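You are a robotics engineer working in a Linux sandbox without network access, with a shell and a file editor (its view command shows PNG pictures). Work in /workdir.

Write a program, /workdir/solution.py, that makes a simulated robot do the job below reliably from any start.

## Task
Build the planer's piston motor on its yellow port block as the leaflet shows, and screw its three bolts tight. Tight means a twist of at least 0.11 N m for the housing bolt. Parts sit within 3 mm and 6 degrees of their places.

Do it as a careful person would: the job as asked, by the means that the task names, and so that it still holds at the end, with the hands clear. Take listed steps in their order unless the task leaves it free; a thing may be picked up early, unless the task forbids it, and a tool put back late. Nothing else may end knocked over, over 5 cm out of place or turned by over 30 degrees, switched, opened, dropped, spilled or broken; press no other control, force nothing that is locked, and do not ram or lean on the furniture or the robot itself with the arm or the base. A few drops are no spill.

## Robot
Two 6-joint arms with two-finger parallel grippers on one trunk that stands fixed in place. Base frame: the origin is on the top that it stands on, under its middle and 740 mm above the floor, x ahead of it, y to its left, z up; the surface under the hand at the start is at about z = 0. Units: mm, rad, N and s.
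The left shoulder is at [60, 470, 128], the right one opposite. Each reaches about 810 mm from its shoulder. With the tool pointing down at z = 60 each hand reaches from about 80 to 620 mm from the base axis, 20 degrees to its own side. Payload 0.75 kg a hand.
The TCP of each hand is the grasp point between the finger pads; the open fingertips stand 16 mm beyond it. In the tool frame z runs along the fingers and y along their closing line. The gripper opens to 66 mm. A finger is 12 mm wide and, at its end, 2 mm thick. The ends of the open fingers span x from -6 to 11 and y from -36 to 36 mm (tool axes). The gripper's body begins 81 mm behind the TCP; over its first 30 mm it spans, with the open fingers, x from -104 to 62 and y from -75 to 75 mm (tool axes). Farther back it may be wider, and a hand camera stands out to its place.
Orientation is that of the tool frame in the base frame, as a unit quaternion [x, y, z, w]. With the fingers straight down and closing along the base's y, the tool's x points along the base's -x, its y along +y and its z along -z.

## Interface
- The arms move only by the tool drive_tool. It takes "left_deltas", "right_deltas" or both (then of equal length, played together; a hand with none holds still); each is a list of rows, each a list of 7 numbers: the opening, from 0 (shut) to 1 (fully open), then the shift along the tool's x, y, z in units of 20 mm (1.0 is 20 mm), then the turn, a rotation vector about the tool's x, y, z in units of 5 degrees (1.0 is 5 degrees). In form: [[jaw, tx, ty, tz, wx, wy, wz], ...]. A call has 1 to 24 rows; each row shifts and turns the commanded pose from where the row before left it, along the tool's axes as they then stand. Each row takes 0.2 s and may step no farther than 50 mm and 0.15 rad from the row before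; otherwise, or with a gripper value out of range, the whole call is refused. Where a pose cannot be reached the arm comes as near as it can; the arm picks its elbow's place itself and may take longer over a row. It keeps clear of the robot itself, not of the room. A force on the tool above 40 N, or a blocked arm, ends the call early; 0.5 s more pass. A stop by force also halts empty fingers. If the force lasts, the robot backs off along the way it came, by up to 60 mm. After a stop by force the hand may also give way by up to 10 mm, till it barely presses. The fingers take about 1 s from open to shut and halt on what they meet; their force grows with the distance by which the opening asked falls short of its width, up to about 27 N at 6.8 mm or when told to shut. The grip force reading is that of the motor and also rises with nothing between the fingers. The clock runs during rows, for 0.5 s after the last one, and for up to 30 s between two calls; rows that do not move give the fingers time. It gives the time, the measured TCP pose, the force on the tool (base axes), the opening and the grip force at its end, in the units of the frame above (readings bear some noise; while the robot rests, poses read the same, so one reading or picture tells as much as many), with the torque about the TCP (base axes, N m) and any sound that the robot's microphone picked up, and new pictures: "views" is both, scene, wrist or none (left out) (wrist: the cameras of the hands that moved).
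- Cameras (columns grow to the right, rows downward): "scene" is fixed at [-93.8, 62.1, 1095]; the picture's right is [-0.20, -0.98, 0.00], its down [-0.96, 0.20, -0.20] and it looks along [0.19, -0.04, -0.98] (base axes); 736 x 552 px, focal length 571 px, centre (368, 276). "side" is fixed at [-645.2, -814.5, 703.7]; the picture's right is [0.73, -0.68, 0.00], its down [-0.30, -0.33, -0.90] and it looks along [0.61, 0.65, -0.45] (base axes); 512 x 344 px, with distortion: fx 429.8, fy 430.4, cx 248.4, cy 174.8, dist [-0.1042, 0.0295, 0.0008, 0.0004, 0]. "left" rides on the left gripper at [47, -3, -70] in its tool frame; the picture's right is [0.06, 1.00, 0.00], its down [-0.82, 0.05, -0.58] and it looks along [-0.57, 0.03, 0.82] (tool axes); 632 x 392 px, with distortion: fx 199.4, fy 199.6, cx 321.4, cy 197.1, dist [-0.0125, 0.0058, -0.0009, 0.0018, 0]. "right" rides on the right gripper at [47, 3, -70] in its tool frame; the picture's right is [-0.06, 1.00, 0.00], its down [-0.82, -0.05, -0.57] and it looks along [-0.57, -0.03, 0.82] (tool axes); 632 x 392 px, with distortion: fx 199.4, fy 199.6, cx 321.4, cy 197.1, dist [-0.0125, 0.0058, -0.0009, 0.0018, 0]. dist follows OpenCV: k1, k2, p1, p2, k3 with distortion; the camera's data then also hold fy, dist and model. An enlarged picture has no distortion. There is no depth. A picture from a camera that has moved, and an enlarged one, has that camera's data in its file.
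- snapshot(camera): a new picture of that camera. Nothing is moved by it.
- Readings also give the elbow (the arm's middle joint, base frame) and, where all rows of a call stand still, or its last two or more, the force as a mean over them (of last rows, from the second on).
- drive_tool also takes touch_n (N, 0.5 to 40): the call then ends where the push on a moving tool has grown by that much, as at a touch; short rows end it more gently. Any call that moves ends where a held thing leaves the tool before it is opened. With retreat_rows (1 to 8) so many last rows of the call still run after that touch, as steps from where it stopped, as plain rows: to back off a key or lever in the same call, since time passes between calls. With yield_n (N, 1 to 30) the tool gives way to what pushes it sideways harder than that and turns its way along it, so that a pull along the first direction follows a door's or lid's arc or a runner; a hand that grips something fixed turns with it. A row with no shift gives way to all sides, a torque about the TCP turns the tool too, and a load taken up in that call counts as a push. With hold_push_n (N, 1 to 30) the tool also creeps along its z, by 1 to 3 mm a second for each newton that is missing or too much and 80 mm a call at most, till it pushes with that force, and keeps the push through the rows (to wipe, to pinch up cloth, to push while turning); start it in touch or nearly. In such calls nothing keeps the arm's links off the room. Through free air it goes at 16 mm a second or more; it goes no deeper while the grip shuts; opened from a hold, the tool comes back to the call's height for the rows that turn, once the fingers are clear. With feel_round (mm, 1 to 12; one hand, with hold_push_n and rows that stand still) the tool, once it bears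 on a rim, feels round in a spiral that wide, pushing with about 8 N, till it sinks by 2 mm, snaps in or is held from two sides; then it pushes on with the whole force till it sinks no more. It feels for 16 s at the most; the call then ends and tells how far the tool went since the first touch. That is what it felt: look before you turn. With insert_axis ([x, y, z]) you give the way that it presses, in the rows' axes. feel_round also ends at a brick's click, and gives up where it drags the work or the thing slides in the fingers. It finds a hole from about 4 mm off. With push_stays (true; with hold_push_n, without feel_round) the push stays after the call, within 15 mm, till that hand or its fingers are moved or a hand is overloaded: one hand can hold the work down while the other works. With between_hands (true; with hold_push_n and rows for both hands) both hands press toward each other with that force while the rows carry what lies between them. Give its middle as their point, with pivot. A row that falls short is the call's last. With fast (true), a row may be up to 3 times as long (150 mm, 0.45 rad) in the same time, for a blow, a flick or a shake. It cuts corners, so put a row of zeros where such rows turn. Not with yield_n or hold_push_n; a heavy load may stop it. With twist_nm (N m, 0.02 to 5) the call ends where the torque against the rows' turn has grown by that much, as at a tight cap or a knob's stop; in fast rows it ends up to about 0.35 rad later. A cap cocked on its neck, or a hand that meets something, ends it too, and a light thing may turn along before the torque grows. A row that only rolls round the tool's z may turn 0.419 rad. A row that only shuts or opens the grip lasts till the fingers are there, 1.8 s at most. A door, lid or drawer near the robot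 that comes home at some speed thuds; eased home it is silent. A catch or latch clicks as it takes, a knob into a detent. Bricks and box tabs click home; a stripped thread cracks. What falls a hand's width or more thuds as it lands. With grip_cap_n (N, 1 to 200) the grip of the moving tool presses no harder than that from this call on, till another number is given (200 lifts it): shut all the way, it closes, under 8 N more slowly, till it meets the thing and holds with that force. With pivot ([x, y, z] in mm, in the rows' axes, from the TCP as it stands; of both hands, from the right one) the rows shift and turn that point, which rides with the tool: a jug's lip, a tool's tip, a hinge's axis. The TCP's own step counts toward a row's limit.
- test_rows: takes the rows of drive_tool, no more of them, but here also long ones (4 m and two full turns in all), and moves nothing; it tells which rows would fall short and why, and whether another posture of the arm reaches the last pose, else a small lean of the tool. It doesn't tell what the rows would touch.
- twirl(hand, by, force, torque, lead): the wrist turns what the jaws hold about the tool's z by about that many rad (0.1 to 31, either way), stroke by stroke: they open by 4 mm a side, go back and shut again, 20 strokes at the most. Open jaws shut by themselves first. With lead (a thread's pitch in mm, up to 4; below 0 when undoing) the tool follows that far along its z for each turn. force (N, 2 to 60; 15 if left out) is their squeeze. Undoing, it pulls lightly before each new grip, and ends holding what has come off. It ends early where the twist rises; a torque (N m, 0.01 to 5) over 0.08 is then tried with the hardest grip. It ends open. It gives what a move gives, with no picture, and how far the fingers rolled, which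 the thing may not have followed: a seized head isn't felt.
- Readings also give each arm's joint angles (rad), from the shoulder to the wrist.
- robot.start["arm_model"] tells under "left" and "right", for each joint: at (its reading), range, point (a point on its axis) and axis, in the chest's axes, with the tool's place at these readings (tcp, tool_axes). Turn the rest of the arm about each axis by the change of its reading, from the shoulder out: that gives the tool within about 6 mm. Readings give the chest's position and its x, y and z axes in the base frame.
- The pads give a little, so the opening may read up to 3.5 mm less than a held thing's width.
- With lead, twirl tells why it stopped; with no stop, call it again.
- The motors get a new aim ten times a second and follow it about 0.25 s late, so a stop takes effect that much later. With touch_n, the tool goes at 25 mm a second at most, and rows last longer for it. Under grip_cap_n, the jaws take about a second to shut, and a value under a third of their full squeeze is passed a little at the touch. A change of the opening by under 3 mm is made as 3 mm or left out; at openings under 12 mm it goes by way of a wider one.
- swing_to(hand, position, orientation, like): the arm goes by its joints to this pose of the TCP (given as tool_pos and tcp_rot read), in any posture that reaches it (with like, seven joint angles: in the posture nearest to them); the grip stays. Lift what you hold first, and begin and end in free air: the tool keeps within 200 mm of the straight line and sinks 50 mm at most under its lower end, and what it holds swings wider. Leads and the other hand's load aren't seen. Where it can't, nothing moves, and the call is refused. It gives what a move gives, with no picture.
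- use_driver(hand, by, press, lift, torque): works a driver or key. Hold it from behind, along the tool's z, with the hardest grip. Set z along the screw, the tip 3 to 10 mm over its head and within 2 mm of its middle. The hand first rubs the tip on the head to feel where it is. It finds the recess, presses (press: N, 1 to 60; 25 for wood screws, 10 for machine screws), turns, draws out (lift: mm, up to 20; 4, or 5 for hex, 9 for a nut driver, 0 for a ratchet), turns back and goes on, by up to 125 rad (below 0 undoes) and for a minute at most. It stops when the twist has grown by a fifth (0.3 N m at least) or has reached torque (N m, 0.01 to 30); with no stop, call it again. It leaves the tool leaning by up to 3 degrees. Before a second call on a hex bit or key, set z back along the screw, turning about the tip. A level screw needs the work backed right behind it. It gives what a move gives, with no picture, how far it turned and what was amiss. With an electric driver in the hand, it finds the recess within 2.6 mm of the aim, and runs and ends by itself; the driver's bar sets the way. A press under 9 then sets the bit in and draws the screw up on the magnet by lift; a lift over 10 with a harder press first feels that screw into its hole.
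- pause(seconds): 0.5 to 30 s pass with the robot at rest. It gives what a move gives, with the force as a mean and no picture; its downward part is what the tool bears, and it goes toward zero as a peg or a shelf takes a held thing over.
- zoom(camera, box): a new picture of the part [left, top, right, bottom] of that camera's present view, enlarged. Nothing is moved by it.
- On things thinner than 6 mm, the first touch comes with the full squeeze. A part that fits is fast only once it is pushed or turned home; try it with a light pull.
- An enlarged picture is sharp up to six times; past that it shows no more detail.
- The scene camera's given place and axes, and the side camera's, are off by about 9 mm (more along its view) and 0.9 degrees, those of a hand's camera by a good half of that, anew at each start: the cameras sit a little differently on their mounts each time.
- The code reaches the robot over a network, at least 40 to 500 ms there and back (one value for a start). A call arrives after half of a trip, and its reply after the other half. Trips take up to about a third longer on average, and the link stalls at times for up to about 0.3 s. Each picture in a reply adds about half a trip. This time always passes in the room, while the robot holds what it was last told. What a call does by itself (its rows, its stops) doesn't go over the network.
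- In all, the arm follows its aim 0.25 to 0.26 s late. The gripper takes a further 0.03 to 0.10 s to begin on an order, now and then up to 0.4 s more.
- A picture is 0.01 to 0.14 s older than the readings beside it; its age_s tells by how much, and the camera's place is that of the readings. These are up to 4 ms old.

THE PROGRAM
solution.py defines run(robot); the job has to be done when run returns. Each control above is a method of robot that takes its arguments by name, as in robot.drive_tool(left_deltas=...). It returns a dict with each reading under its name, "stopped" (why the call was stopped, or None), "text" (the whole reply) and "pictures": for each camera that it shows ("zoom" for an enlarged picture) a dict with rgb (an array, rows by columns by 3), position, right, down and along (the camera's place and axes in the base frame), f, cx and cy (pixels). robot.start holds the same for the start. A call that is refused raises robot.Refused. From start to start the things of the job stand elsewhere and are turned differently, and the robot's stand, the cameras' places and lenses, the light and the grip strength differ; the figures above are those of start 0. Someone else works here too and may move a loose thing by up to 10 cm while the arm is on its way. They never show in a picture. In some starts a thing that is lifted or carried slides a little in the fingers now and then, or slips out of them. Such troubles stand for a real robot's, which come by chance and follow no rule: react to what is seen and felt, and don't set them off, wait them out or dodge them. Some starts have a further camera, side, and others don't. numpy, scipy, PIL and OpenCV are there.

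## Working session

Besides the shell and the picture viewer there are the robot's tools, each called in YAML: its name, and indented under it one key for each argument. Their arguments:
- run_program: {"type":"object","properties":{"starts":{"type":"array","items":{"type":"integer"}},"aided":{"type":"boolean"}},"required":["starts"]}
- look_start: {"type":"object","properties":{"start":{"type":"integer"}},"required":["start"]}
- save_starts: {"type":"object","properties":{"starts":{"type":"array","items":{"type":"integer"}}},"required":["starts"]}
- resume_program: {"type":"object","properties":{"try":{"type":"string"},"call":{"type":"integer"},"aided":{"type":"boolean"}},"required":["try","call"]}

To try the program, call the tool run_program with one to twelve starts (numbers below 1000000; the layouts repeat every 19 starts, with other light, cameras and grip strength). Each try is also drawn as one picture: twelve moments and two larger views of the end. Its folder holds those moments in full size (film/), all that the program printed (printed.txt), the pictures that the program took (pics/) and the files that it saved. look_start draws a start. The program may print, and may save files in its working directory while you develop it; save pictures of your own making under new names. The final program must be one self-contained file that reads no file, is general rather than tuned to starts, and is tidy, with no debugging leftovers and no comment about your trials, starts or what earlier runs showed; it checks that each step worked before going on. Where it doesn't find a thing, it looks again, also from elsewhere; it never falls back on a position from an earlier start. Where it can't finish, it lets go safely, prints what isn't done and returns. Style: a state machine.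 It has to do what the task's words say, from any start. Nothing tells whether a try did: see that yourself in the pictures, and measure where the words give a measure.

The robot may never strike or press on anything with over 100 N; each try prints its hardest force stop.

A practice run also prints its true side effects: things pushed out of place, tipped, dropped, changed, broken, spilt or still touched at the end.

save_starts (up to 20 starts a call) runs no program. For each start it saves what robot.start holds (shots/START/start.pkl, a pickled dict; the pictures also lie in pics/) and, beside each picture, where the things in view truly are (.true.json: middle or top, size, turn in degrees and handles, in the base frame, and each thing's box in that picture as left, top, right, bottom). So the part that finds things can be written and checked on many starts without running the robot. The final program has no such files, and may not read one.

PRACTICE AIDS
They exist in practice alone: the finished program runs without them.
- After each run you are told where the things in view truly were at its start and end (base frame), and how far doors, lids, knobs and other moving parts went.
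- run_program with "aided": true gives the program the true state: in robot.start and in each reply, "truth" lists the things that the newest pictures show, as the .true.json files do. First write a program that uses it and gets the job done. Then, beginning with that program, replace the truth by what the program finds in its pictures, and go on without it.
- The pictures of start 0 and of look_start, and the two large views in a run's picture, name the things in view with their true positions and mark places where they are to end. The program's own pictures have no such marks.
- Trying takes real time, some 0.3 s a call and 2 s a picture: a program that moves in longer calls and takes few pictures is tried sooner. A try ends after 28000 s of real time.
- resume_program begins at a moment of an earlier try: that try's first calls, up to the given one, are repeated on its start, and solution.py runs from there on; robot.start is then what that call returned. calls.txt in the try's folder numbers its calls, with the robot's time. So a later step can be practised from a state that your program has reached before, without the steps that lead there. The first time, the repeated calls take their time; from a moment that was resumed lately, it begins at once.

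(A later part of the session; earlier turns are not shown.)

```bash
cd /workdir; cat src/00_head.py src/15_parts.py src/30_estimate.py
```

```text
"""Builds the piston motor on its port block and tightens the three housing bolts.

Every part is found and followed by fitting a model of its edges to the pictures. The hands are
steered joint by joint, with the joints' friction allowed for, until the held part is seen to stand
over its place. Units: mm, rad and N; poses are 4 x 4 matrices.
"""
import contextlib
import copy
import dataclasses
import functools

import cv2
import numpy as np
from scipy.spatial.transform import Rotation

DEG = np.pi / 180
UP = np.array([0.0, 0.0, 1.0])
DOWN = np.diag([-1.0, 1.0, -1.0])
OPENING = 66.0
TIP = 18.15


class Trouble(Exception):
    """A step did not go as it should."""


class Lost(Trouble):
    """A thing is nowhere to be seen."""


# ---------------------------------------------------------------------------------------- poses

def pose(position=(0, 0, 0), rotation=None):
    T = np.eye(4)
    T[:3, 3] = position
    if rotation is not None:
        T[:3, :3] = rotation
    return T


def rot(vector):
    return cv2.Rodrigues(np.asarray(vector, float))[0]


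def rotvec(R):
    return Rotation.from_matrix(R).as_rotvec()


def upright(x=0.0, y=0.0, z=0.0, yaw=0.0):
    return pose((x, y, z), rot(UP * yaw))


def pointing_down(point, heading, lean=0.0):
    """A tool pose whose camera faces along `heading`. The fingers point down, and by `lean` ahead."""
    return pose(point, rot(UP * heading) @ DOWN @ rot([0, -lean, 0]))


def raised(T, height):
    return pose(UP * height) @ T


def inv(T):
    return pose(-T[:3, :3].T @ T[:3, 3], T[:3, :3].T)


def apply(T, points):
    return np.asarray(points, float) @ T[:3, :3].T + T[:3, 3]


def moved(T, twist):
    """T shifted by twist[:3] and turned about its own origin by twist[3:], both in outer axes."""
    return pose(T[:3, 3] + twist[:3], rot(twist[3:]) @ T[:3, :3])


def twist_between(A, B):
    """The twist that takes pose A to pose B."""
    return np.r_[B[:3, 3] - A[:3, 3], rotvec(B[:3, :3] @ A[:3, :3].T)]


def spread(T, sigmas):
    """The covariance, in outer axes, of a twist with these spreads along and about T's own axes."""
    axes = np.kron(np.eye(2), T[:3, :3])
    return axes @ np.diag(np.square(sigmas)) @ axes.T


def carried(lever):
    """The matrix that refers a twist to a point `lever` away from its origin."""
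    matrix = np.eye(6)
    matrix[:3, 3:] = np.cross(np.eye(3), lever).T
    return matrix


def yaw_of(T):
    return np.arctan2(T[1, 0] - T[0, 1], T[0, 0] + T[1, 1])


def tilt_of(T):
    return np.arccos(np.clip(T[2, 2], -1, 1))


def slant_of(grip):
    """By how much the foot of a held part points ahead of the fingers."""
    return np.arctan2(grip[0, 2], -grip[2, 2])


def azimuth_of(T):
    """The direction in which a tilted pose's z leans."""
    return np.arctan2(T[1, 2], T[0, 2])


def is_fallen(T):
    return tilt_of(T) > 35 * DEG


def distance_across(a, b):
    """The distance between two points as seen from above."""
    return np.hypot(a[0] - b[0], a[1] - b[1])


def wrap(angle, period=2 * np.pi):
    return (angle + period / 2) % period - period / 2


def aligned(T, other, period):
    """T turned about its z by whole periods, till it is most nearly in line with the other pose."""
    turn = yaw_of(T) - yaw_of(other)
    return T @ upright(yaw=wrap(turn, period) - turn)


def ring(radius, count, phase=0.0):
    angles = phase + 2 * np.pi * np.arange(count) / count
    return np.c_[radius * np.cos(angles), radius * np.sin(angles)]


AXIS = (0, 0)
LUGS = ring(47, 3)
BORES = ring(21.5, 9)
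FLANGE = [(x, y, 10) for x, y in LUGS] + [(0, 0, 40)]
WASHERS = [(x, y) for x in (-63, 63) for y in (-73, 73)]
PINS = [(-24, 0), (24, 0)]
BLOCK = Shape("port block", [
    Solid([(0, 0), (0, 10)], discs=[(x, y, 8) for x in (-67, 67) for y in (-77, 77)], spacing=2),
    *[Solid([(6.85, 10, False), (6.85, 11.3)], discs=[(x, y, 0)]) for x, y in WASHERS],
    Solid([(0, 10), (0, 44)], [(LUGS, [(4.1, 20, False), (4.1, 41.8), (6.4, 44)])], FLANGE),
    Solid([(32, 44), (32, 46.8), (30.8, 48)]),
    Solid([(10, 48), (10, 57.5), (8.5, 59)], [(AXIS, [(5.4, 48, False), (5.4, 57.5), (6.85, 59)])]),
    *[Solid([(2, 48), (2, 51, False), (0.5, 53, False)], discs=[(x, y, 0)], spacing=0.7) for x, y in PINS],
], 2 * np.pi)
VALVE = Shape("valve plate", [Solid([(29.5, 0), (29.5, 4.65, False), (29.15, 5)], [
    (AXIS, [(10.35, 0), (10.35, 3.8), (11.55, 5)]), (PINS, [(2.65, 0), (2.65, 3.8), (3.85, 5)])])], np.pi,
    [np.c_[ring(radius, 136, phase)[:35], np.full(35, 5)] for radius in (19, 23.9) for phase in (45 * DEG, 225 * DEG)])
BARREL = Shape("cylinder barrel", [
    Solid([(30, 0), (30, 39.8, False), (29.8, 40)], [(BORES, [(6.2, 5, False), (6.2, 39.2), (7, 40)])]),
    Solid([(10, 40), (10, 47.1), (9.1, 48)], [(AXIS, [(7.3, 40, False), (7.3, 47), (8.3, 48)])])], 40 * DEG)
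GUIDE = Shape("ball guide", [Solid([(14.5, 0), (14.5, 7.6), (14.1, 8), (12.55, 8), (12.3, 11, False), (11.2, 14)],
                                   [(AXIS, [(11.3, 0, False), (10.35, 1), (10.35, 14)])], spacing=0.6)])
RETAINER = Shape("piston retainer", [Solid([(30, 0), (30, 3.65, False), (29.65, 4)], [
    (AXIS, [(13, 0), (13, 4)]), (BORES, [(6.57, 0), (6.57, 4)])])], 40 * DEG)
PISTON = Shape("piston", [Solid([(4.4, 0), (5.95, 1.6), (5.95, 34.6), (5.2, 35.4), (5.2, 36.3, False), (5.9, 39, False),
                                 (5.9, 45, False), (7, 45), (7, 49)], spacing=0.5)])
ROTOR = Shape("retainer with its pistons", RETAINER.solids + [
    Solid([(7, 4), (7, 8)], discs=[(x, y, 0)], spacing=0.8) for x, y in BORES], 40 * DEG)
SHAFT = Shape("drive shaft", [Solid([(5, 0), (5, 15, False), (5.8, 15, False), (5.8, 22, False), (7.2, 24, False),
                                     (7.2, 46.5, False), (9.5, 46.5), (9.5, 60), (8, 61.5), (8, 105.5), (6.5, 107)],
                                    spacing=0.6)])
THRUST = Shape("thrust plate", [Solid([(29.5, 0), (29.5, 4.65, False), (29.15, 5)],
                                      [(AXIS, [(9.95, 0), (9.95, 3.8), (11.15, 5)])])])
HOUSING = Shape("motor housing", [
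    Solid([(36.4, 0), (36.4, 72, False)]),
    *[Solid([(10, 0), (10, 72, False)], discs=[(x, y, 0)]) for x, y in LUGS],
    Solid([(0, 72), (0, 79.8, False), (-0.2, 80)], [(LUGS, [(4.5, 72, False), (4.5, 78.8), (5.8, 80)])], FLANGE),
    Solid([(15.1, 80), (15.1, 98)], [(AXIS, [(8.8, 80, False), (8.8, 98)])])], 120 * DEG)
HEXAGON = np.c_[ring(1, 6, 30 * DEG), np.zeros(6)]
BOLT = Shape("housing bolt", [
    Solid([(2.8, 0, False), (3.9, 2.7), (3.9, 88.5, False), (8.5, 88.5), (8.5, 90.5)], spacing=0.6),
    Solid([(0, 90.5), (0, 98.7)], discs=7.5 * HEXAGON, spacing=0.5),
    Solid([(0, 98.7, False), (0, 100)], discs=6.55 * HEXAGON, spacing=0.5),
], 60 * DEG, [np.linspace(corner + 91 * UP, corner + 98.3 * UP, 14) for corner in 7.5 * HEXAGON])

TRAY_HOLES = [(x, y) for x in (-46, 0, 46) for y in (-46, 0, 46)]
TRAY = Shape("piston tray", [
    Solid([(0, 0, False), (0, 4)], discs=[(x, y, 5) for x in (-58, 58) for y in (-78, 78)], spacing=2),
    Solid([(0, 4, False), (0, 18.3)], [(TRAY_HOLES, [(7.4, 4, False), (7.4, 18.3)])],
          [(x, y, 4) for x in (-59, 59) for y in (-59, 59)], spacing=1.5)], np.pi)
SHAFT_HOLE = (0, 69)
BOLT_HOLES = [(0, 23), (0, -23), (0, -69)]
STAND = Shape("bolt stand", [
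    Solid([(0, 0, False), (0, 4)], discs=[(x, y, 5) for x in (-13, 13) for y in (-100, 100)], spacing=1.5),
    Solid([(0, 4, False), (0, 34)], [(SHAFT_HOLE, [(8.2, 4, False), (8.2, 34)]), (BOLT_HOLES, [(5.1, 4, False), (5.1, 34)])],
          [(x, y, 4) for x in (-14, 14) for y in (-81, 81)], spacing=1.5)], 2 * np.pi)
RAIL_TOP = 13.0
RAIL = Shape("plate rail", [Solid([(0, 0, False), (0, RAIL_TOP)], spacing=3,
                                  discs=[(x, y, 1) for x in (-125, 125) for y in (-16, 16)])], np.pi)
DISCS = {BARREL: 40, RETAINER: 4, VALVE: 5, THRUST: 5}
RODS = (PISTON, SHAFT, BOLT)
# How a fallen rod stands out from what it lies on. First the contrast that says nothing either way, then
# stretches of the rod: from and to, offsets on it and beside it, and weights for being warmer and blacker.
TINTS = {PISTON: (0.28, [(39, 48, 4, 10, (1, 0)), (4, 33, 2.5, 9, (-0.6, 0))]),
         SHAFT: (0.0, [(3, 21, 3, 7.5, (-0.3, 0)), (63, 104, 5.5, 10.5, (-0.4, 0))]),
         BOLT: (0.45, [(2, 10, 2.5, 5.5, (0, 0.25)), (14, 86, 2.5, 6.5, (0, 0.25)), (90, 99, 6.5, 10, (0, 0.9))])}
WEIGHTS = {BARREL: 3.5, HOUSING: 3.0, SHAFT: 1.3, VALVE: 0.9, THRUST: 0.9}
# The tilts, in degrees, at which a lost part is looked for. A rod lies flat at the last one.
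TILTS = {PISTON: [0, 89], SHAFT: [0, 70, 90], BOLT: [0, 70, 87], VALVE: [0, 20], RETAINER: [0, 20], THRUST: [0, 20],
         GUIDE: [0, 25], BARREL: [0, 15], HOUSING: [0, 10]}


# ------------------------------------------------------------------------------------- estimate

class Thing:
    """A part or a fixture. It rests at `place`, maybe in a `rack`, or is carried by the arm `holder`."""

    def __init__(self, shape, rack=None):
        self.shape, self.rack, self.place, self.holder = shape, rack, None, None

    @property
    def pose(self):
        return self.holder.tool() @ self.holder.grip if self.holder else self.place

    def nudge(self, twist):
        self.place = moved(self.place, twist)

    def source(self):
        """The member whose unknowns set the thing's pose, and how the pose changes with them."""
        if self.holder:
            return self.holder, self.holder.riding(self.holder.grip)[1]
        return self, np.eye(6)

    @property
    def middle(self):
        return apply(self.pose, self.shape.middle)

    def corners(self, margin=0.0):
        return self.shape.box(self.pose, margin)

    def clearances(self, points):
        """For each of its solids, how far the points lie beside it, and the height of its top."""
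        T, shape = self.pose, self.shape
        if is_fallen(T):
            axis = apply(T, np.linspace(0 * UP, shape.height * UP, 20))
            gaps = np.linalg.norm(points[:, None, :2] - axis[:, :2], axis=2).min(axis=1)
            return [(gaps - shape.radius, axis[:, 2].max() + shape.radius)]
        return [(solid.gaps(apply(inv(T), points)), T[2, 3] + solid.top) for solid in shape.solids]


class SceneCamera:
    name = "scene"

    def __init__(self, robot, estimate):
        self.lens = View(robot.start["pictures"]["scene"])
        self.pose = self.lens.given
        estimate.reset(self, spread(self.pose, [7, 7, 14, 0.012, 0.012, 0.012]))

    def nudge(self, twist):
        self.pose = moved(self.pose, twist)

    def as_camera(self):
        """The camera's pose, and how that changes with its six unknowns."""
        return self.pose, np.eye(6)


class Estimate:
    """A Kalman filter over six unknowns of each member: a pose, or an arm's joint offsets."""

    def __init__(self):
        self.members, self.P = [], np.zeros((0, 0))

    def span(self, member):
        if member not in self.members:
            self.members.append(member)
            self.P = np.pad(self.P, (0, 6))
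        first = 6 * self.members.index(member)
        return slice(first, first + 6)

    def loosen(self, member, covariance):
        span = self.span(member)
        self.P[span, span] += covariance

    def reset(self, member, covariance):
        span = self.span(member)
        self.P[span], self.P[:, span] = 0, 0
        self.P[span, span] = covariance

    def sighting(self, eye, thing):
        """The pose in which a camera should see a thing, its covariance and its derivative."""
        camera, camera_jacobian = eye.as_camera()
        axes = np.kron(np.eye(2), camera[:3, :3].T)
        H = np.zeros((6, len(self.P)))
        member, jacobian = thing.source()
        H[:, self.span(member)] = axes @ jacobian
        H[:, self.span(eye)] = -axes @ carried(thing.pose[:3, 3] - camera[:3, 3]) @ camera_jacobian
        T = inv(camera) @ thing.pose
        distance = np.linalg.norm(T[:3, 3])
        noise = np.diag(np.r_[[0.0007 * distance] * 3, [0.15 / thing.shape.radius] * 3] ** 2)
        noise[:3, :3] += 0.003 ** 2 * np.outer(T[:3, 3], T[:3, 3])
        return T, H @ self.P @ H.T + noise, H

    def update(self, eye, thing, fit):
        T, doubt, H = self.sighting(eye, thing)
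        stiffness = np.linalg.inv(doubt)
        gain = self.P @ H.T @ stiffness
        self.P = self.P - gain @ (doubt - np.linalg.inv(stiffness + fit.information)) @ gain.T
        self.P = (self.P + self.P.T) / 2
        for member, step in zip(self.members, (gain @ twist_between(T, fit.T)).reshape(-1, 6)):
            member.nudge(step)
            self.loosen(member, np.diag((0.03 * step) ** 2))
```

```bash
cd /workdir; cat src/40_arm.py
```

```text
# ------------------------------------------------------------------------------------------ arms

JOINTS = [0, 1, 3, 4, 5, 6]
STIFFNESS = np.array([100, 240, 220, 30, 40, 10]) * 1000.0


class Chain:
    """The kinematics of an arm's six joints in the base frame. `rolling` is their turn for a roll of the tool."""

    def __init__(self, start, side):
        model = start["arm_model"][side]
        chest = pose(start["chest position"], np.array(start["chest axes"]).T)
        axes = np.array(model["axis"])[JOINTS] @ chest[:3, :3].T
        self.axes = axes / np.linalg.norm(axes, axis=1, keepdims=True)
        self.points = apply(chest, np.array(model["point"])[JOINTS])
        self.zero = np.array(model["at"])[JOINTS]
        self.low, self.high = np.array(model["range"])[JOINTS].T
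        self.tool = chest @ pose(model["tcp"], Rotation.from_matrix(np.array(model["tool_axes"]).T).as_matrix())
        self.rolling = np.eye(6)[5] * np.sign(self.axes[5] @ self.tool[:3, 2])

    def forward(self, joints):
        """The tool's pose and its twist for a unit turn of each joint."""
        T, axes, points = np.eye(4), [], []
        for axis, point, angle in zip(self.axes, self.points, joints - self.zero):
            axes.append(T[:3, :3] @ axis)
            points.append(apply(T, point))
            R = rot(axis * angle)
            T = T @ pose(point - R @ point, R)
        T = T @ self.tool
        return T, np.c_[np.cross(axes, T[:3, 3] - points), axes].T

    def inverse(self, target, joints):
        for _ in range(60):
            T, J = self.forward(joints)
            step = np.linalg.solve(J, twist_between(T, target))
            if np.abs(step).max() < 1e-6 and joints[2] > 0.15:
                return np.r_[joints[:5], wrap(joints[5])]
            joints = joints + step * min(1.0, 0.2 / np.abs(step).max())
        raise Trouble("a pose is out of reach")


class Friction:
    """A joint rests anywhere within `play` of its aim plus `sag`. Both grow with the arm's reach.

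    Each joint has four terms: sag, play and their growth. They are learnt while the arm moves.
    """

    TERMS = np.array([[0, 20, 5, 0, 1, 0], [2.5, 17.5, 7.5, 2.5, 3, 3], [0, 5.5, 0, 0, 0, 0], [0, 3.1, 0, 0, 0, 0]]).T / 1000
    SPREADS = np.array([[2, 7, 4, 2, 3, 2], [1, 4, 2, 1, 1, 1], [0.5, 2, 1, 0.5, 0.5, 0.5], [0, 1, 0.5, 0, 0, 0]]).T / 1000
    DRIFT = np.array([0.4, 1, 0.8, 0.5, 0.7, 0.4]) / 1000
    NOISE = np.array([1.5, 3, 4, 2.5, 3.5, 2.5]) / 1000

    def __init__(self):
        self.terms, self.P = self.TERMS.copy(), np.array([np.diag(row ** 2) for row in self.SPREADS])

    def band(self, reach):
        """The joints' sag and play."""
        sag, play = (self.terms[:, :2] + self.terms[:, 2:] * (reach - 400) / 100).T
        return sag, np.maximum(play, 0.001)

    def learn(self, reach, heading, miss):
        for joint in np.flatnonzero(heading):
            self.P[joint, 0, 0] += self.DRIFT[joint] ** 2 + (0.15 * miss[joint]) ** 2
            self.P[joint, 1, 1] += (0.05 * miss[joint]) ** 2
            slope = np.kron([1, (reach - 400) / 100], [1, -heading[joint]])
            shared = self.P[joint] @ slope
            gain = shared / (slope @ shared + self.NOISE[joint] ** 2)
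            self.terms[joint] += gain * np.clip(miss[joint], -4 * self.NOISE[joint], 4 * self.NOISE[joint])
            self.P[joint] -= np.outer(gain, shared)
        self.terms = np.clip(self.terms, self.TERMS - 5 * self.SPREADS, self.TERMS + 5 * self.SPREADS)


class Arm:
    """An arm with its gripper and camera.

    `joints` are the joint readings, `offsets` what the true angles differ from them, and `aim`
    what the motors were last told. The arm is `adrift` while that aim is not known exactly.
    """

    def __init__(self, robot, side, estimate):
        self.robot, self.name, self.estimate = robot, side, estimate
        self.chain = Chain(robot.start, side)
        self.offsets = np.zeros(6)
        self.friction = Friction()
        self.joints = self.aim = np.array(robot.start[side + "_joint angles"])[JOINTS]
        self.adrift, self.jaw = True, 1.0
        self.load, self.grip, self.held_width = None, None, 0.0
        self.lens = View(robot.start["pictures"][side])
        self.mount = inv(self.chain.tool) @ self.lens.given
        estimate.reset(self, np.eye(6) * 0.035 ** 2)
        self.take_reading(robot.start)

    def nudge(self, step):
        self.offsets = self.offsets + step

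    def tool(self, joints=None):
        """Where the tool truly is, at the present readings or at the given ones."""
        return self.chain.forward((self.joints if joints is None else joints) + self.offsets)[0]

    def riding(self, T):
        """The pose of a frame that is fixed to the tool, and how it changes with the joints."""
        tool, J = self.chain.forward(self.joints + self.offsets)
        return tool @ T, carried(tool[:3, :3] @ T[:3, 3]) @ J

    def as_camera(self):
        return self.riding(self.mount)

    def take_reading(self, reply):
        """Merges the coarse joint readings with the finer reading of the tool's position."""
        coarse = np.array(reply[self.name + "_joint angles"])[JOINTS]
        T, J = self.chain.forward(coarse)
        gap = reply[self.name + "_tool_pos"] - T[:3, 3]
        joints = coarse + J[:3].T @ np.linalg.solve(J[:3] @ J[:3].T + np.eye(3) * 120.0 ** 2, gap)
        change = (np.square(joints - self.joints) * [1, 1, 1, 1, 1, 0.1]).sum()
        self.estimate.loosen(self, np.eye(6) * (0.0003 ** 2 + 0.008 ** 2 * change / (1 + 1.5 * change)))
        self.joints, self.width = joints, reply[self.name + "_grip_width"]
        self.twist = reply[self.name + "_ft_torque"][2]

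    def rows(self, aims, longest=1.0):
        """The rows that lead through a list of joint aims. Each is at most `longest` times the usual limit."""
        rows, here = [], self.chain.forward(self.aim)[0]
        for aim in aims:
            twist = twist_between(here, self.chain.forward(aim)[0])
            count = int(max(np.linalg.norm(twist[:3]) / 48, np.linalg.norm(twist[3:]) / 0.14) / longest) + 1
            for _ in range(count):
                step = twist.reshape(2, 3) @ here[:3, :3] / count
                rows.append([self.jaw, *(step[0] / 20).tolist(), *(step[1] / (5 * DEG)).tolist()])
                here = moved(here, twist / count)
        return rows

    def drive(self, aims):
        """Plays a list of joint aims. Raises Trouble where the robot stops the move."""
        stop = self.play(self.rows(aims), aims[-1])
        if stop:
            raise Trouble(stop)

    def play(self, rows, aim, **options):
        """Sends rows that end at `aim`. Tells why the robot stopped them, if it did."""
        for first in range(0, len(rows), 24):
            reply = self.robot.drive_tool(**{self.name + "_deltas": rows[first:first + 24]}, **options)
            self.take_reading(reply)
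            if reply["stopped"]:
                self.aim, self.adrift = self.joints, True
                return reply["stopped"]
        self.aim, sag = aim, self.band(self.joints)[0]
        if np.linalg.norm(self.tool(aim + sag)[:3, 3] - self.tool()[:3, 3]) > 28:
            self.aim, self.adrift = self.joints - sag, True
            return "the arm fell short"
        return None

    def roll(self, angle, pace, **options):
        """Turns the tool about its z, `pace` rad a row. Tells why the robot stopped it, if it did."""
        count = int(abs(angle) / pace) + 1
        rows = [[self.jaw, 0, 0, 0, 0, 0, angle / count / (5 * DEG)]] * count
        return self.play(rows, self.aim + angle * self.chain.rolling, **options)

    def bob(self, height):
        """Goes quickly up and down again, twice."""
        up = self.chain.forward(self.aim)[0][2, :3] * height / 20
        rows = [[self.jaw, *(share * up).tolist(), 0, 0, 0] for share in (0.5, 0.5, -1, 1, -1, 0, 0)]
        stop = self.play(rows, self.aim, fast=True)
        self.adrift = True
        if stop:
            raise Trouble(stop)

    def reach(self, joints):
        return np.linalg.norm(self.chain.forward(joints)[0][:2, 3] - self.chain.points[0, :2])

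    def band(self, joints):
        """The joints' sag and play in a posture, with the load's weight."""
        sag, play = self.friction.band(self.reach(joints))
        give = -self.chain.forward(joints)[1][2] * (WEIGHTS.get(self.load.shape, 0) if self.load else 0) / STIFFNESS
        return sag + give, play + 0.3 * np.abs(give)

    def follow(self, path, free=True):
        """Leads the joints along a path of readings, then eases the aims so that nothing creeps on."""
        heading = np.sign(path[-1] - self.joints) * (np.abs(path[-1] - self.joints) > 2e-4)
        moving, aims, here = heading != 0, [], self.joints
        for joints in path:
            sag, play = self.band(joints)
            heading = np.where(moving & (np.abs(joints - here) > 2e-4), np.sign(joints - here), heading)
            if not aims:
                aims.append(np.where(moving, here - sag + 0.8 * heading * play, self.aim))
            aims.append(np.where(moving, joints - sag + heading * play, self.aim))
            here = joints
        self.drive(aims + [aims[-1]] * 2 + [aims[-1] - heading * play])
        if free and not self.adrift:
            self.friction.learn(self.reach(here), heading, self.joints - here)
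            self.adrift = np.linalg.norm(self.tool()[:3, 3] - self.tool(here)[:3, 3]) > 12

    def joints_for(self, target):
        return self.chain.inverse(target, self.joints + self.offsets) - self.offsets

    def strain(self, target):
        """How awkward the posture at a tool pose is. It is very great where the arm cannot take it."""
        try:
            joints = self.joints_for(target)
        except (Trouble, np.linalg.LinAlgError):
            return 1e6
        margins = np.r_[joints - self.chain.low, self.chain.high - joints, joints[2] - 0.2, joints[4] - 0.35]
        return 2 * (joints[3] ** 2 + joints[5] ** 2) + 1000 * (np.minimum(margins - 0.3, 0) ** 2).sum()

    def clears_body(self, target):
        """Whether the tool can come down to a pose without the arm meeting the robot's own body."""
        above = self.joints_for(raised(target, max(170 - target[2, 3], 5)))
        aims = [*np.linspace(self.aim, above, 7)[1:], self.joints_for(raised(target, -3))]
        return "robot's body" not in self.robot.test_rows(**{self.name + "_deltas": self.rows(aims, 20)})["text"]

    def line(self, start, goal, pace):
        """A path of readings that takes the tool straight from `start` to `goal`, `pace` mm a row."""
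        ends = [self.chain.forward(joints)[0][:3, 3] for joints in (start, goal)]
        count = int(max(np.linalg.norm(ends[1] - ends[0]) / pace, np.abs(goal - start).max() / 0.11)) + 1
        path = []
        for share in np.arange(1, count + 1) / count:
            joints = start + share * (goal - start)
            T = pose(ends[0] + share * (ends[1] - ends[0]), self.chain.forward(joints)[0][:3, :3])
            path.append(self.chain.inverse(T, joints))
        return path

    def move(self, *targets, pace=35.0, free=True):
        path = [self.joints]
        for target in targets:
            path += self.line(path[-1], self.chain.inverse(target, path[-1] + self.offsets) - self.offsets, pace)
        self.follow(path[1:], free)

    def lower(self, target, pace, stage):
        """Goes down in stages. Short ones keep the hand from pressing hard on what it may meet."""
        drop = abs(self.tool()[2, 3] - target[2, 3])
        for height in np.linspace(drop, 0, int(drop / stage) + 2)[1:]:
            self.move(raised(target, height), pace=pace)
            if self.tool()[2, 3] > target[2, 3] + height + 9:
                raise Trouble("the hand is held up")

    def trim(self, target, point, slack):
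        """Takes out a small error with as few joints as will do, since the large ones stick most.

        `slack` is what may remain: the shifts of `point` (in the tool frame), then the tool's turns.
        """
        tool, J = self.chain.forward(self.joints + self.offsets)
        scale = carried(tool[:3, :3] @ point) / np.array(slack)[:, None]
        error, J = scale @ twist_between(tool, target), scale @ J
        if np.abs(error).max() < 1:
            return True
        for joints in ([3, 4, 5], [0, 3, 4, 5], [2, 3, 4, 5], [1, 3, 4, 5], [0, 2, 3, 4, 5], list(range(6))):
            step = np.zeros(6)
            step[joints] = np.linalg.lstsq(J[:, joints], error, rcond=None)[0]
            if np.abs(error - J @ step).max() < 0.7:
                break
        self.follow([self.joints + step * (np.abs(J * step).max(axis=0) > 0.3)])
        return False

    def steer(self, target, point, slack):
        if not any(self.trim(target, point, slack) for _ in range(7)):
            if np.linalg.norm(apply(target, point) - apply(self.tool(), point)) > 6:
                raise Trouble("the hand does not get there")

    def push(self, force):
        """Presses with a force (base axes) on what the tool touches."""
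        J = self.chain.forward(self.joints + self.offsets)[1]
        give = J[:3].T @ force / STIFFNESS
        sag, play = self.band(self.joints)
        self.drive([self.joints - sag + give + np.clip(give / 0.004, -1, 1) * play] * 3)

    def relax(self):
        self.drive([self.joints - self.band(self.joints)[0]])

    def settle(self):
        """Swings a little way up. Steps add up their errors; a swing leaves the robot's own aim known again."""
        joints = self.joints_for(raised(self.tool(), 8))
        aim = joints - self.band(joints)[0]
        T = self.chain.forward(aim)[0]
        try:
            reply = self.robot.swing_to(
                hand=self.name, position=T[:3, 3].tolist(), like=np.insert(aim, 2, 0).tolist(),
                orientation=Rotation.from_matrix(T[:3, :3]).as_quat().tolist())
        except self.robot.Refused:
            return
        self.take_reading(reply)
        self.aim, self.adrift = (self.joints, True) if reply["stopped"] else (aim, False)

    def holds(self):
        """Whether the fingers still have their load between them."""
        return self.load is not None and abs(self.width - self.held_width) < 3

    def set_jaw(self, width):
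        self.jaw = float(np.clip(width / OPENING, 0, 1))
        self.drive([self.aim])

    @contextlib.contextmanager
    def light_grip(self, force):
        """Eases the grip to a force for a while."""
        still = [[self.jaw, 0, 0, 0, 0, 0, 0]] * 3
        try:
            self.play(still, self.aim, grip_cap_n=force)
            yield
        finally:
            self.play(still, self.aim, grip_cap_n=200)

    def bearing(self, point):
        """The direction from the shoulder to a point: the heading at which the wrist is not rolled."""
        dx, dy = np.asarray(point)[:2] - self.chain.points[0, :2]
        return np.arctan2(dy, dx)
```

```bash
cd /workdir; cat src/50_sight.py
```

```text
# ---------------------------------------------------------------------------------------- sight

SEEN = 0.25
LOW = 38.0


class Sight:
    """Takes pictures and keeps the estimate of where the things and the hands are."""

    def __init__(self, robot):
        self.robot, self.estimate, self.things = robot, Estimate(), []
        self.scene = SceneCamera(robot, self.estimate)
        self.arms = [Arm(robot, side, self.estimate) for side in ("left", "right")]

    def picture(self, eye, points=None, most=3.5):
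        """A new view, enlarged as far as still shows all the points."""
        size = np.array(eye.lens.mask.shape[::-1], float)
        half, middle = size / 2, size / 2
        if points is not None:
            pixels = np.clip(eye.lens.project(apply(inv(eye.as_camera()[0]), points)), 0, size)
            half = half * max((np.ptp(pixels, axis=0) / size).max(), 1 / most)
            middle = np.clip((pixels.min(axis=0) + pixels.max(axis=0)) / 2, half, size - half)
        box = np.round(np.r_[middle - half, middle + half]).astype(int).tolist()
        view = View(self.robot.zoom(camera=eye.name, box=box)["pictures"]["zoom"])
        if eye is not self.scene:
            Fingers(eye.width).mask(view, eye.mount)
        return view

    def calibrate(self, arm):
        """Finds where the hand's camera sits, from the edges of the fingers. Tells whether it did."""
        view, fingers, nominal = self.picture(arm), Fingers(arm.width), inv(arm.mount)
        view.mask[:] = 0
        lever = carried(nominal[:3, 3])
        doubt = lever @ np.diag(np.square([4, 4, 5, 0.007, 0.007, 0.007])) @ lever.T
        fits = []
        for depth in np.arange(-12, 13, 3):
            T = pose((0, 0, depth)) @ nominal
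            T[:3, 3] = shift_search(view, *visible_edges(view, fingers, T), 30) @ T[:3, 3]
            fits.append(fit_edges(view, fingers, T, nominal, doubt, (), 3))
        fit = max(fits, key=lambda fit: fit.support)
        if fit.support > 0.55:
            arm.mount = inv(fit.T)
        return fit.support > 0.55

    def expect(self, thing, T, shift, rise=0.3, lean=0.002, turn=0.03):
        """Notes that a thing rests near T, within about so many mm and rad."""
        thing.place, thing.holder = T, None
        lever = carried(T[:3, :3] @ -thing.shape.middle * np.sin(tilt_of(T)))
        doubt = np.diag(np.square([shift, shift, rise, 0, 0, 0.1 * is_fallen(T)]))
        doubt += spread(T, [0, 0, 0, lean, lean, turn])
        self.estimate.reset(thing, lever @ doubt @ lever.T)
        if thing not in self.things:
            self.things.append(thing)

    def forget(self, *things):
        self.things = [thing for thing in self.things if thing not in things]

    def screens(self, eye, thing):
        """What may hide part of a thing from a camera, as `visible_edges` takes it."""
        back = inv(eye.as_camera()[0])

        def cone(thing):
            middle, size = apply(back, thing.middle), np.hypot(thing.shape.radius, thing.shape.height / 2)
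            return middle / np.linalg.norm(middle), np.arcsin(min(1, size / np.linalg.norm(middle)))

        def overlaps(a, b):
            return np.arccos(np.clip(a[0] @ b[0], -1, 1)) < a[1] + b[1]
        frame = pose(rotation=back[:3, :3]) @ pose(-thing.pose[:3, 3])
        return [(other.shape, frame @ other.pose) for other in self.things
                if other is not thing and overlaps(cone(other), cone(thing))]

    def match(self, eye, view, thing):
        T, doubt, _ = self.estimate.sighting(eye, thing)
        fit = locate(view, thing.shape, T, doubt, self.screens(eye, thing))
        if thing.shape in RODS and is_fallen(thing.pose):
            fit.merit += min(tint_merit(view, thing.shape, fit.T), 1.5 * fit.support)
        return fit

    def credit(self, view, thing, fit):
        """The merit of a fit as proof that the thing is there: less where little of it shows, none for another kind."""
        enough = 400 if thing.shape is BOLT and is_fallen(thing.pose) else 120
        merit = fit.merit * min(1, fit.count / enough)
        return merit if fit.merit > SEEN and self.is_kind(view, thing.shape, fit.T) else 0

    def observe(self, eye, view, thing):
        """Fits a thing in a view, and takes the fit into the estimate if it is good. Gives its merit."""
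        fit = self.match(eye, view, thing)
        if fit.merit > SEEN:
            self.estimate.update(eye, thing, fit)
        return fit.merit

    def look(self, arm, things, focus=(), margin=10.0):
        """One picture from a hand: checks its load and places the things. Gives the merits of their fits."""
        focus = list(focus) + ([arm.load] if arm.load else [])
        view = self.picture(arm, np.vstack([thing.corners(margin) for thing in focus]))
        if arm.load:
            self.check_grip(arm, view)
        return [self.observe(arm, view, thing) for thing in things]

    def spot(self, arm, thing, margin, marks=(), least=SEEN):
        """Places a thing that has to be in view, with the help of the marks round it."""
        if self.look(arm, [*marks, thing], [thing], margin)[-1] <= least:
            raise Trouble("the %s is not where it should be" % thing.shape.name)

    def check_swing(self, arm, pivot):
        """Finds how far a rod has swung in the fingers about a point in the tool frame."""
        shape, fits = arm.load.shape, []
        view = self.picture(arm, apply(arm.tool(), [(x, y, 15 + z) for x, z in ring(shape.height, 12) for y in (-20, 20)
                                                    if z > -1]))
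        before = slant_of(arm.grip)
        for slant in np.sign(before) * np.arange(abs(before) + 8 * DEG, -50 * DEG, -8 * DEG):
            grip = pose(pivot, rot([0, before - slant, 0])) @ pose(-pivot) @ arm.grip
            axes = np.kron(np.eye(2), arm.mount[:3, :3].T) @ carried(grip[:3, 3] - pivot)
            doubt = axes @ np.diag(np.square([1.5, 0.5, 1.5, 0.008, 0.06, 0.06])) @ axes.T
            fits.append(locate(view, shape, inv(arm.mount) @ grip, doubt))
        arm.grip = arm.mount @ max(fits, key=lambda fit: (fit.merit - 0.2) * fit.count).T

    def check_grip(self, arm, view):
        """Measures how the load sits in the fingers, where it may have slid."""
        T = inv(arm.mount) @ arm.grip
        axes = np.kron(np.eye(2), arm.mount[:3, :3].T) @ carried(arm.grip[:3, 3] - [0, 0, TIP - 4])
        screens = self.screens(arm, arm.load)
        fit, slid = (locate(view, arm.load.shape, T, axes @ np.diag(np.square(sigmas)) @ axes.T, screens)
                     for sigmas in ([1, 0.5, 1.5, 0.008, 0.02, 0.03], [3, 0.5, 4, 0.008, 0.08, 0.06]))
        if slid.support > fit.support + 0.06:
            fit = slid
        if fit.support < 0.15 or not arm.holds():
            raise Trouble("the %s is not seen in the fingers" % arm.load.shape.name)
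        arm.grip = arm.mount @ fit.T

    def tile(self, eye, area, margin):
        """A view of an area (x0, y0, x1, y1), together with that area."""
        x0, y0, x1, y1 = np.add(area, [-margin, -margin, margin, margin])
        return self.picture(eye, [(x, y, z) for x in (x0, x1) for y in (y0, y1) for z in (0, 50)], 6), area

    def find_in_scene(self, tiles, shape, floor):
        """Searches the scene camera's views, each in its own area, for an upright shape. Gives (fit, first guess)."""
        camera, found = self.scene.pose, [(Fit(None), None)]
        places = [(score, T, view) for view, area in tiles
                  for score, T in plan_search(view, camera, shape, [floor], [0], area, 8)
                  if not self.occupied(T, shape)]
        for _, T, view in sorted(places, key=lambda place: -place[0])[:4]:
            seen = inv(camera) @ T
            ray, doubt = seen[:3, 3] / np.linalg.norm(seen[:3, 3]), spread(seen, [2, 2, 2, 0.015, 0.015, 0.03])
            doubt[:3, :3] += 10 ** 2 * np.outer(ray, ray)
            fit = locate(view, shape, seen, doubt)
            if fit.support > 0.3 and self.is_kind(view, shape, fit.T):
                found.append((fit, T))
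        return max(found, key=lambda entry: entry[0].support)

    def blotted(self, arm, view, but=None):
        """The view with all masked that the known things account for: their edges, and their tall solids whole."""
        back, rest = inv(arm.as_camera()[0]), copy.copy(view)
        rest.mask = view.mask.copy()
        for thing in set(self.things) - {but}:
            T = back @ thing.pose
            points = visible_edges(view, thing.shape, T)[0]
            for pixel, depth in zip(view.project(points).astype(int).tolist(), points[:, 2]):
                cv2.circle(rest.mask, pixel, int(1.5 + 1.2 * view.f / depth), 1, -1)
            for solid in thing.shape.solids:
                skin = apply(T, solid.skin())
                if thing.pose[2, 3] + solid.top > LOW and skin[:, 2].min() > 30:
                    cv2.fillConvexPoly(rest.mask, cv2.convexHull(view.project(skin).astype(np.int32)), 1)
        return rest

    def rests(self, shape, T, eye):
        """The poses, along the line of sight to T, at which a shape rests on the bench or on a low thing."""
        ray, found = eye - apply(T, shape.middle), {}
        for floor in sorted({top for _, top in self.obstacles(T[None, :3, 3]) if top < LOW} | {0}, reverse=True):
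            T = pose(ray / ray[2] * (floor - shape.bottom(T))) @ T
            tops = [top for gaps, top in self.obstacles(apply(T, [shape.middle])) if gaps[0] < 0]
            if floor in tops + [0] and floor < min(found, default=np.inf) - 6:
                found[floor] = T
        return list(found.values())

    def suppose(self, thing, T):
        """Expects a thing near a rough guess. A fallen rod lies flat where the ground under it is even."""
        shape, under = thing.shape, self.obstacles(apply(T, thing.shape.skin), thing)
        ground = np.max([np.where(gaps < 0, top, 0) for gaps, top in under] + [np.zeros(len(shape.skin))], axis=0)
        if is_fallen(T) and np.ptp(ground) < 2:
            attitude = rot(UP * azimuth_of(T)) @ rot([0, TILTS[shape][-1] * DEG, 0])
            T = pose(apply(T, shape.middle), attitude) @ pose(-shape.middle)
            self.expect(thing, raised(T, ground[0] - shape.bottom(T)), 3.5, 0.6, 0.02, 0.5)
        else:
            self.expect(thing, T, 3.5, 2 if is_fallen(T) else 4, 0.1, 0.5)

    def trial(self, arm, view, thing, guess):
        """Fits a thing near a guess. Gives (merit, pose), with no merit where the thing cannot be."""
        self.suppose(thing, guess)
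        fit = self.match(arm, view, thing)
        self.forget(thing)
        T = arm.as_camera()[0] @ fit.T
        topples = thing.shape is BOLT and not is_fallen(T) and all(gaps[0] > 0 for gaps, _ in self.obstacles(T[None, :3, 3]))
        impossible = topples or thing.shape.bottom(T) < -8 or self.occupied(T, thing.shape)
        return 0 if impossible else self.credit(view, thing, fit), T

    def occupied(self, T, shape):
        """Whether a known thing is where this one would be."""
        middle, size = apply(T, [shape.middle]), 4 if shape is BOLT else min(shape.radius, 30)
        return any(gaps[0] < 0.3 * size and middle[0, 2] - min(size, shape.height / 2) + 3.5 < top
                   for gaps, top in self.obstacles(middle))

    def obstacles(self, points, but=None):
        return [entry for thing in self.things if thing is not but for entry in thing.clearances(points)]

    def is_kind(self, view, shape, T):
        """Whether the view shows that shape at T, and not another part with the same round outline."""
        if shape not in DISCS:
            return True
        supports = {}
        for rival, face in DISCS.items():
            place = T @ upright(z=DISCS[shape] - face)
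            supports[rival] = locate(view, rival, place, spread(place, [0.7, 0.7, 3, 0.01, 0.01, 2])).support
        return shape is next(rival for rival in DISCS if supports[rival] > 0.85 * max(supports.values()))
```

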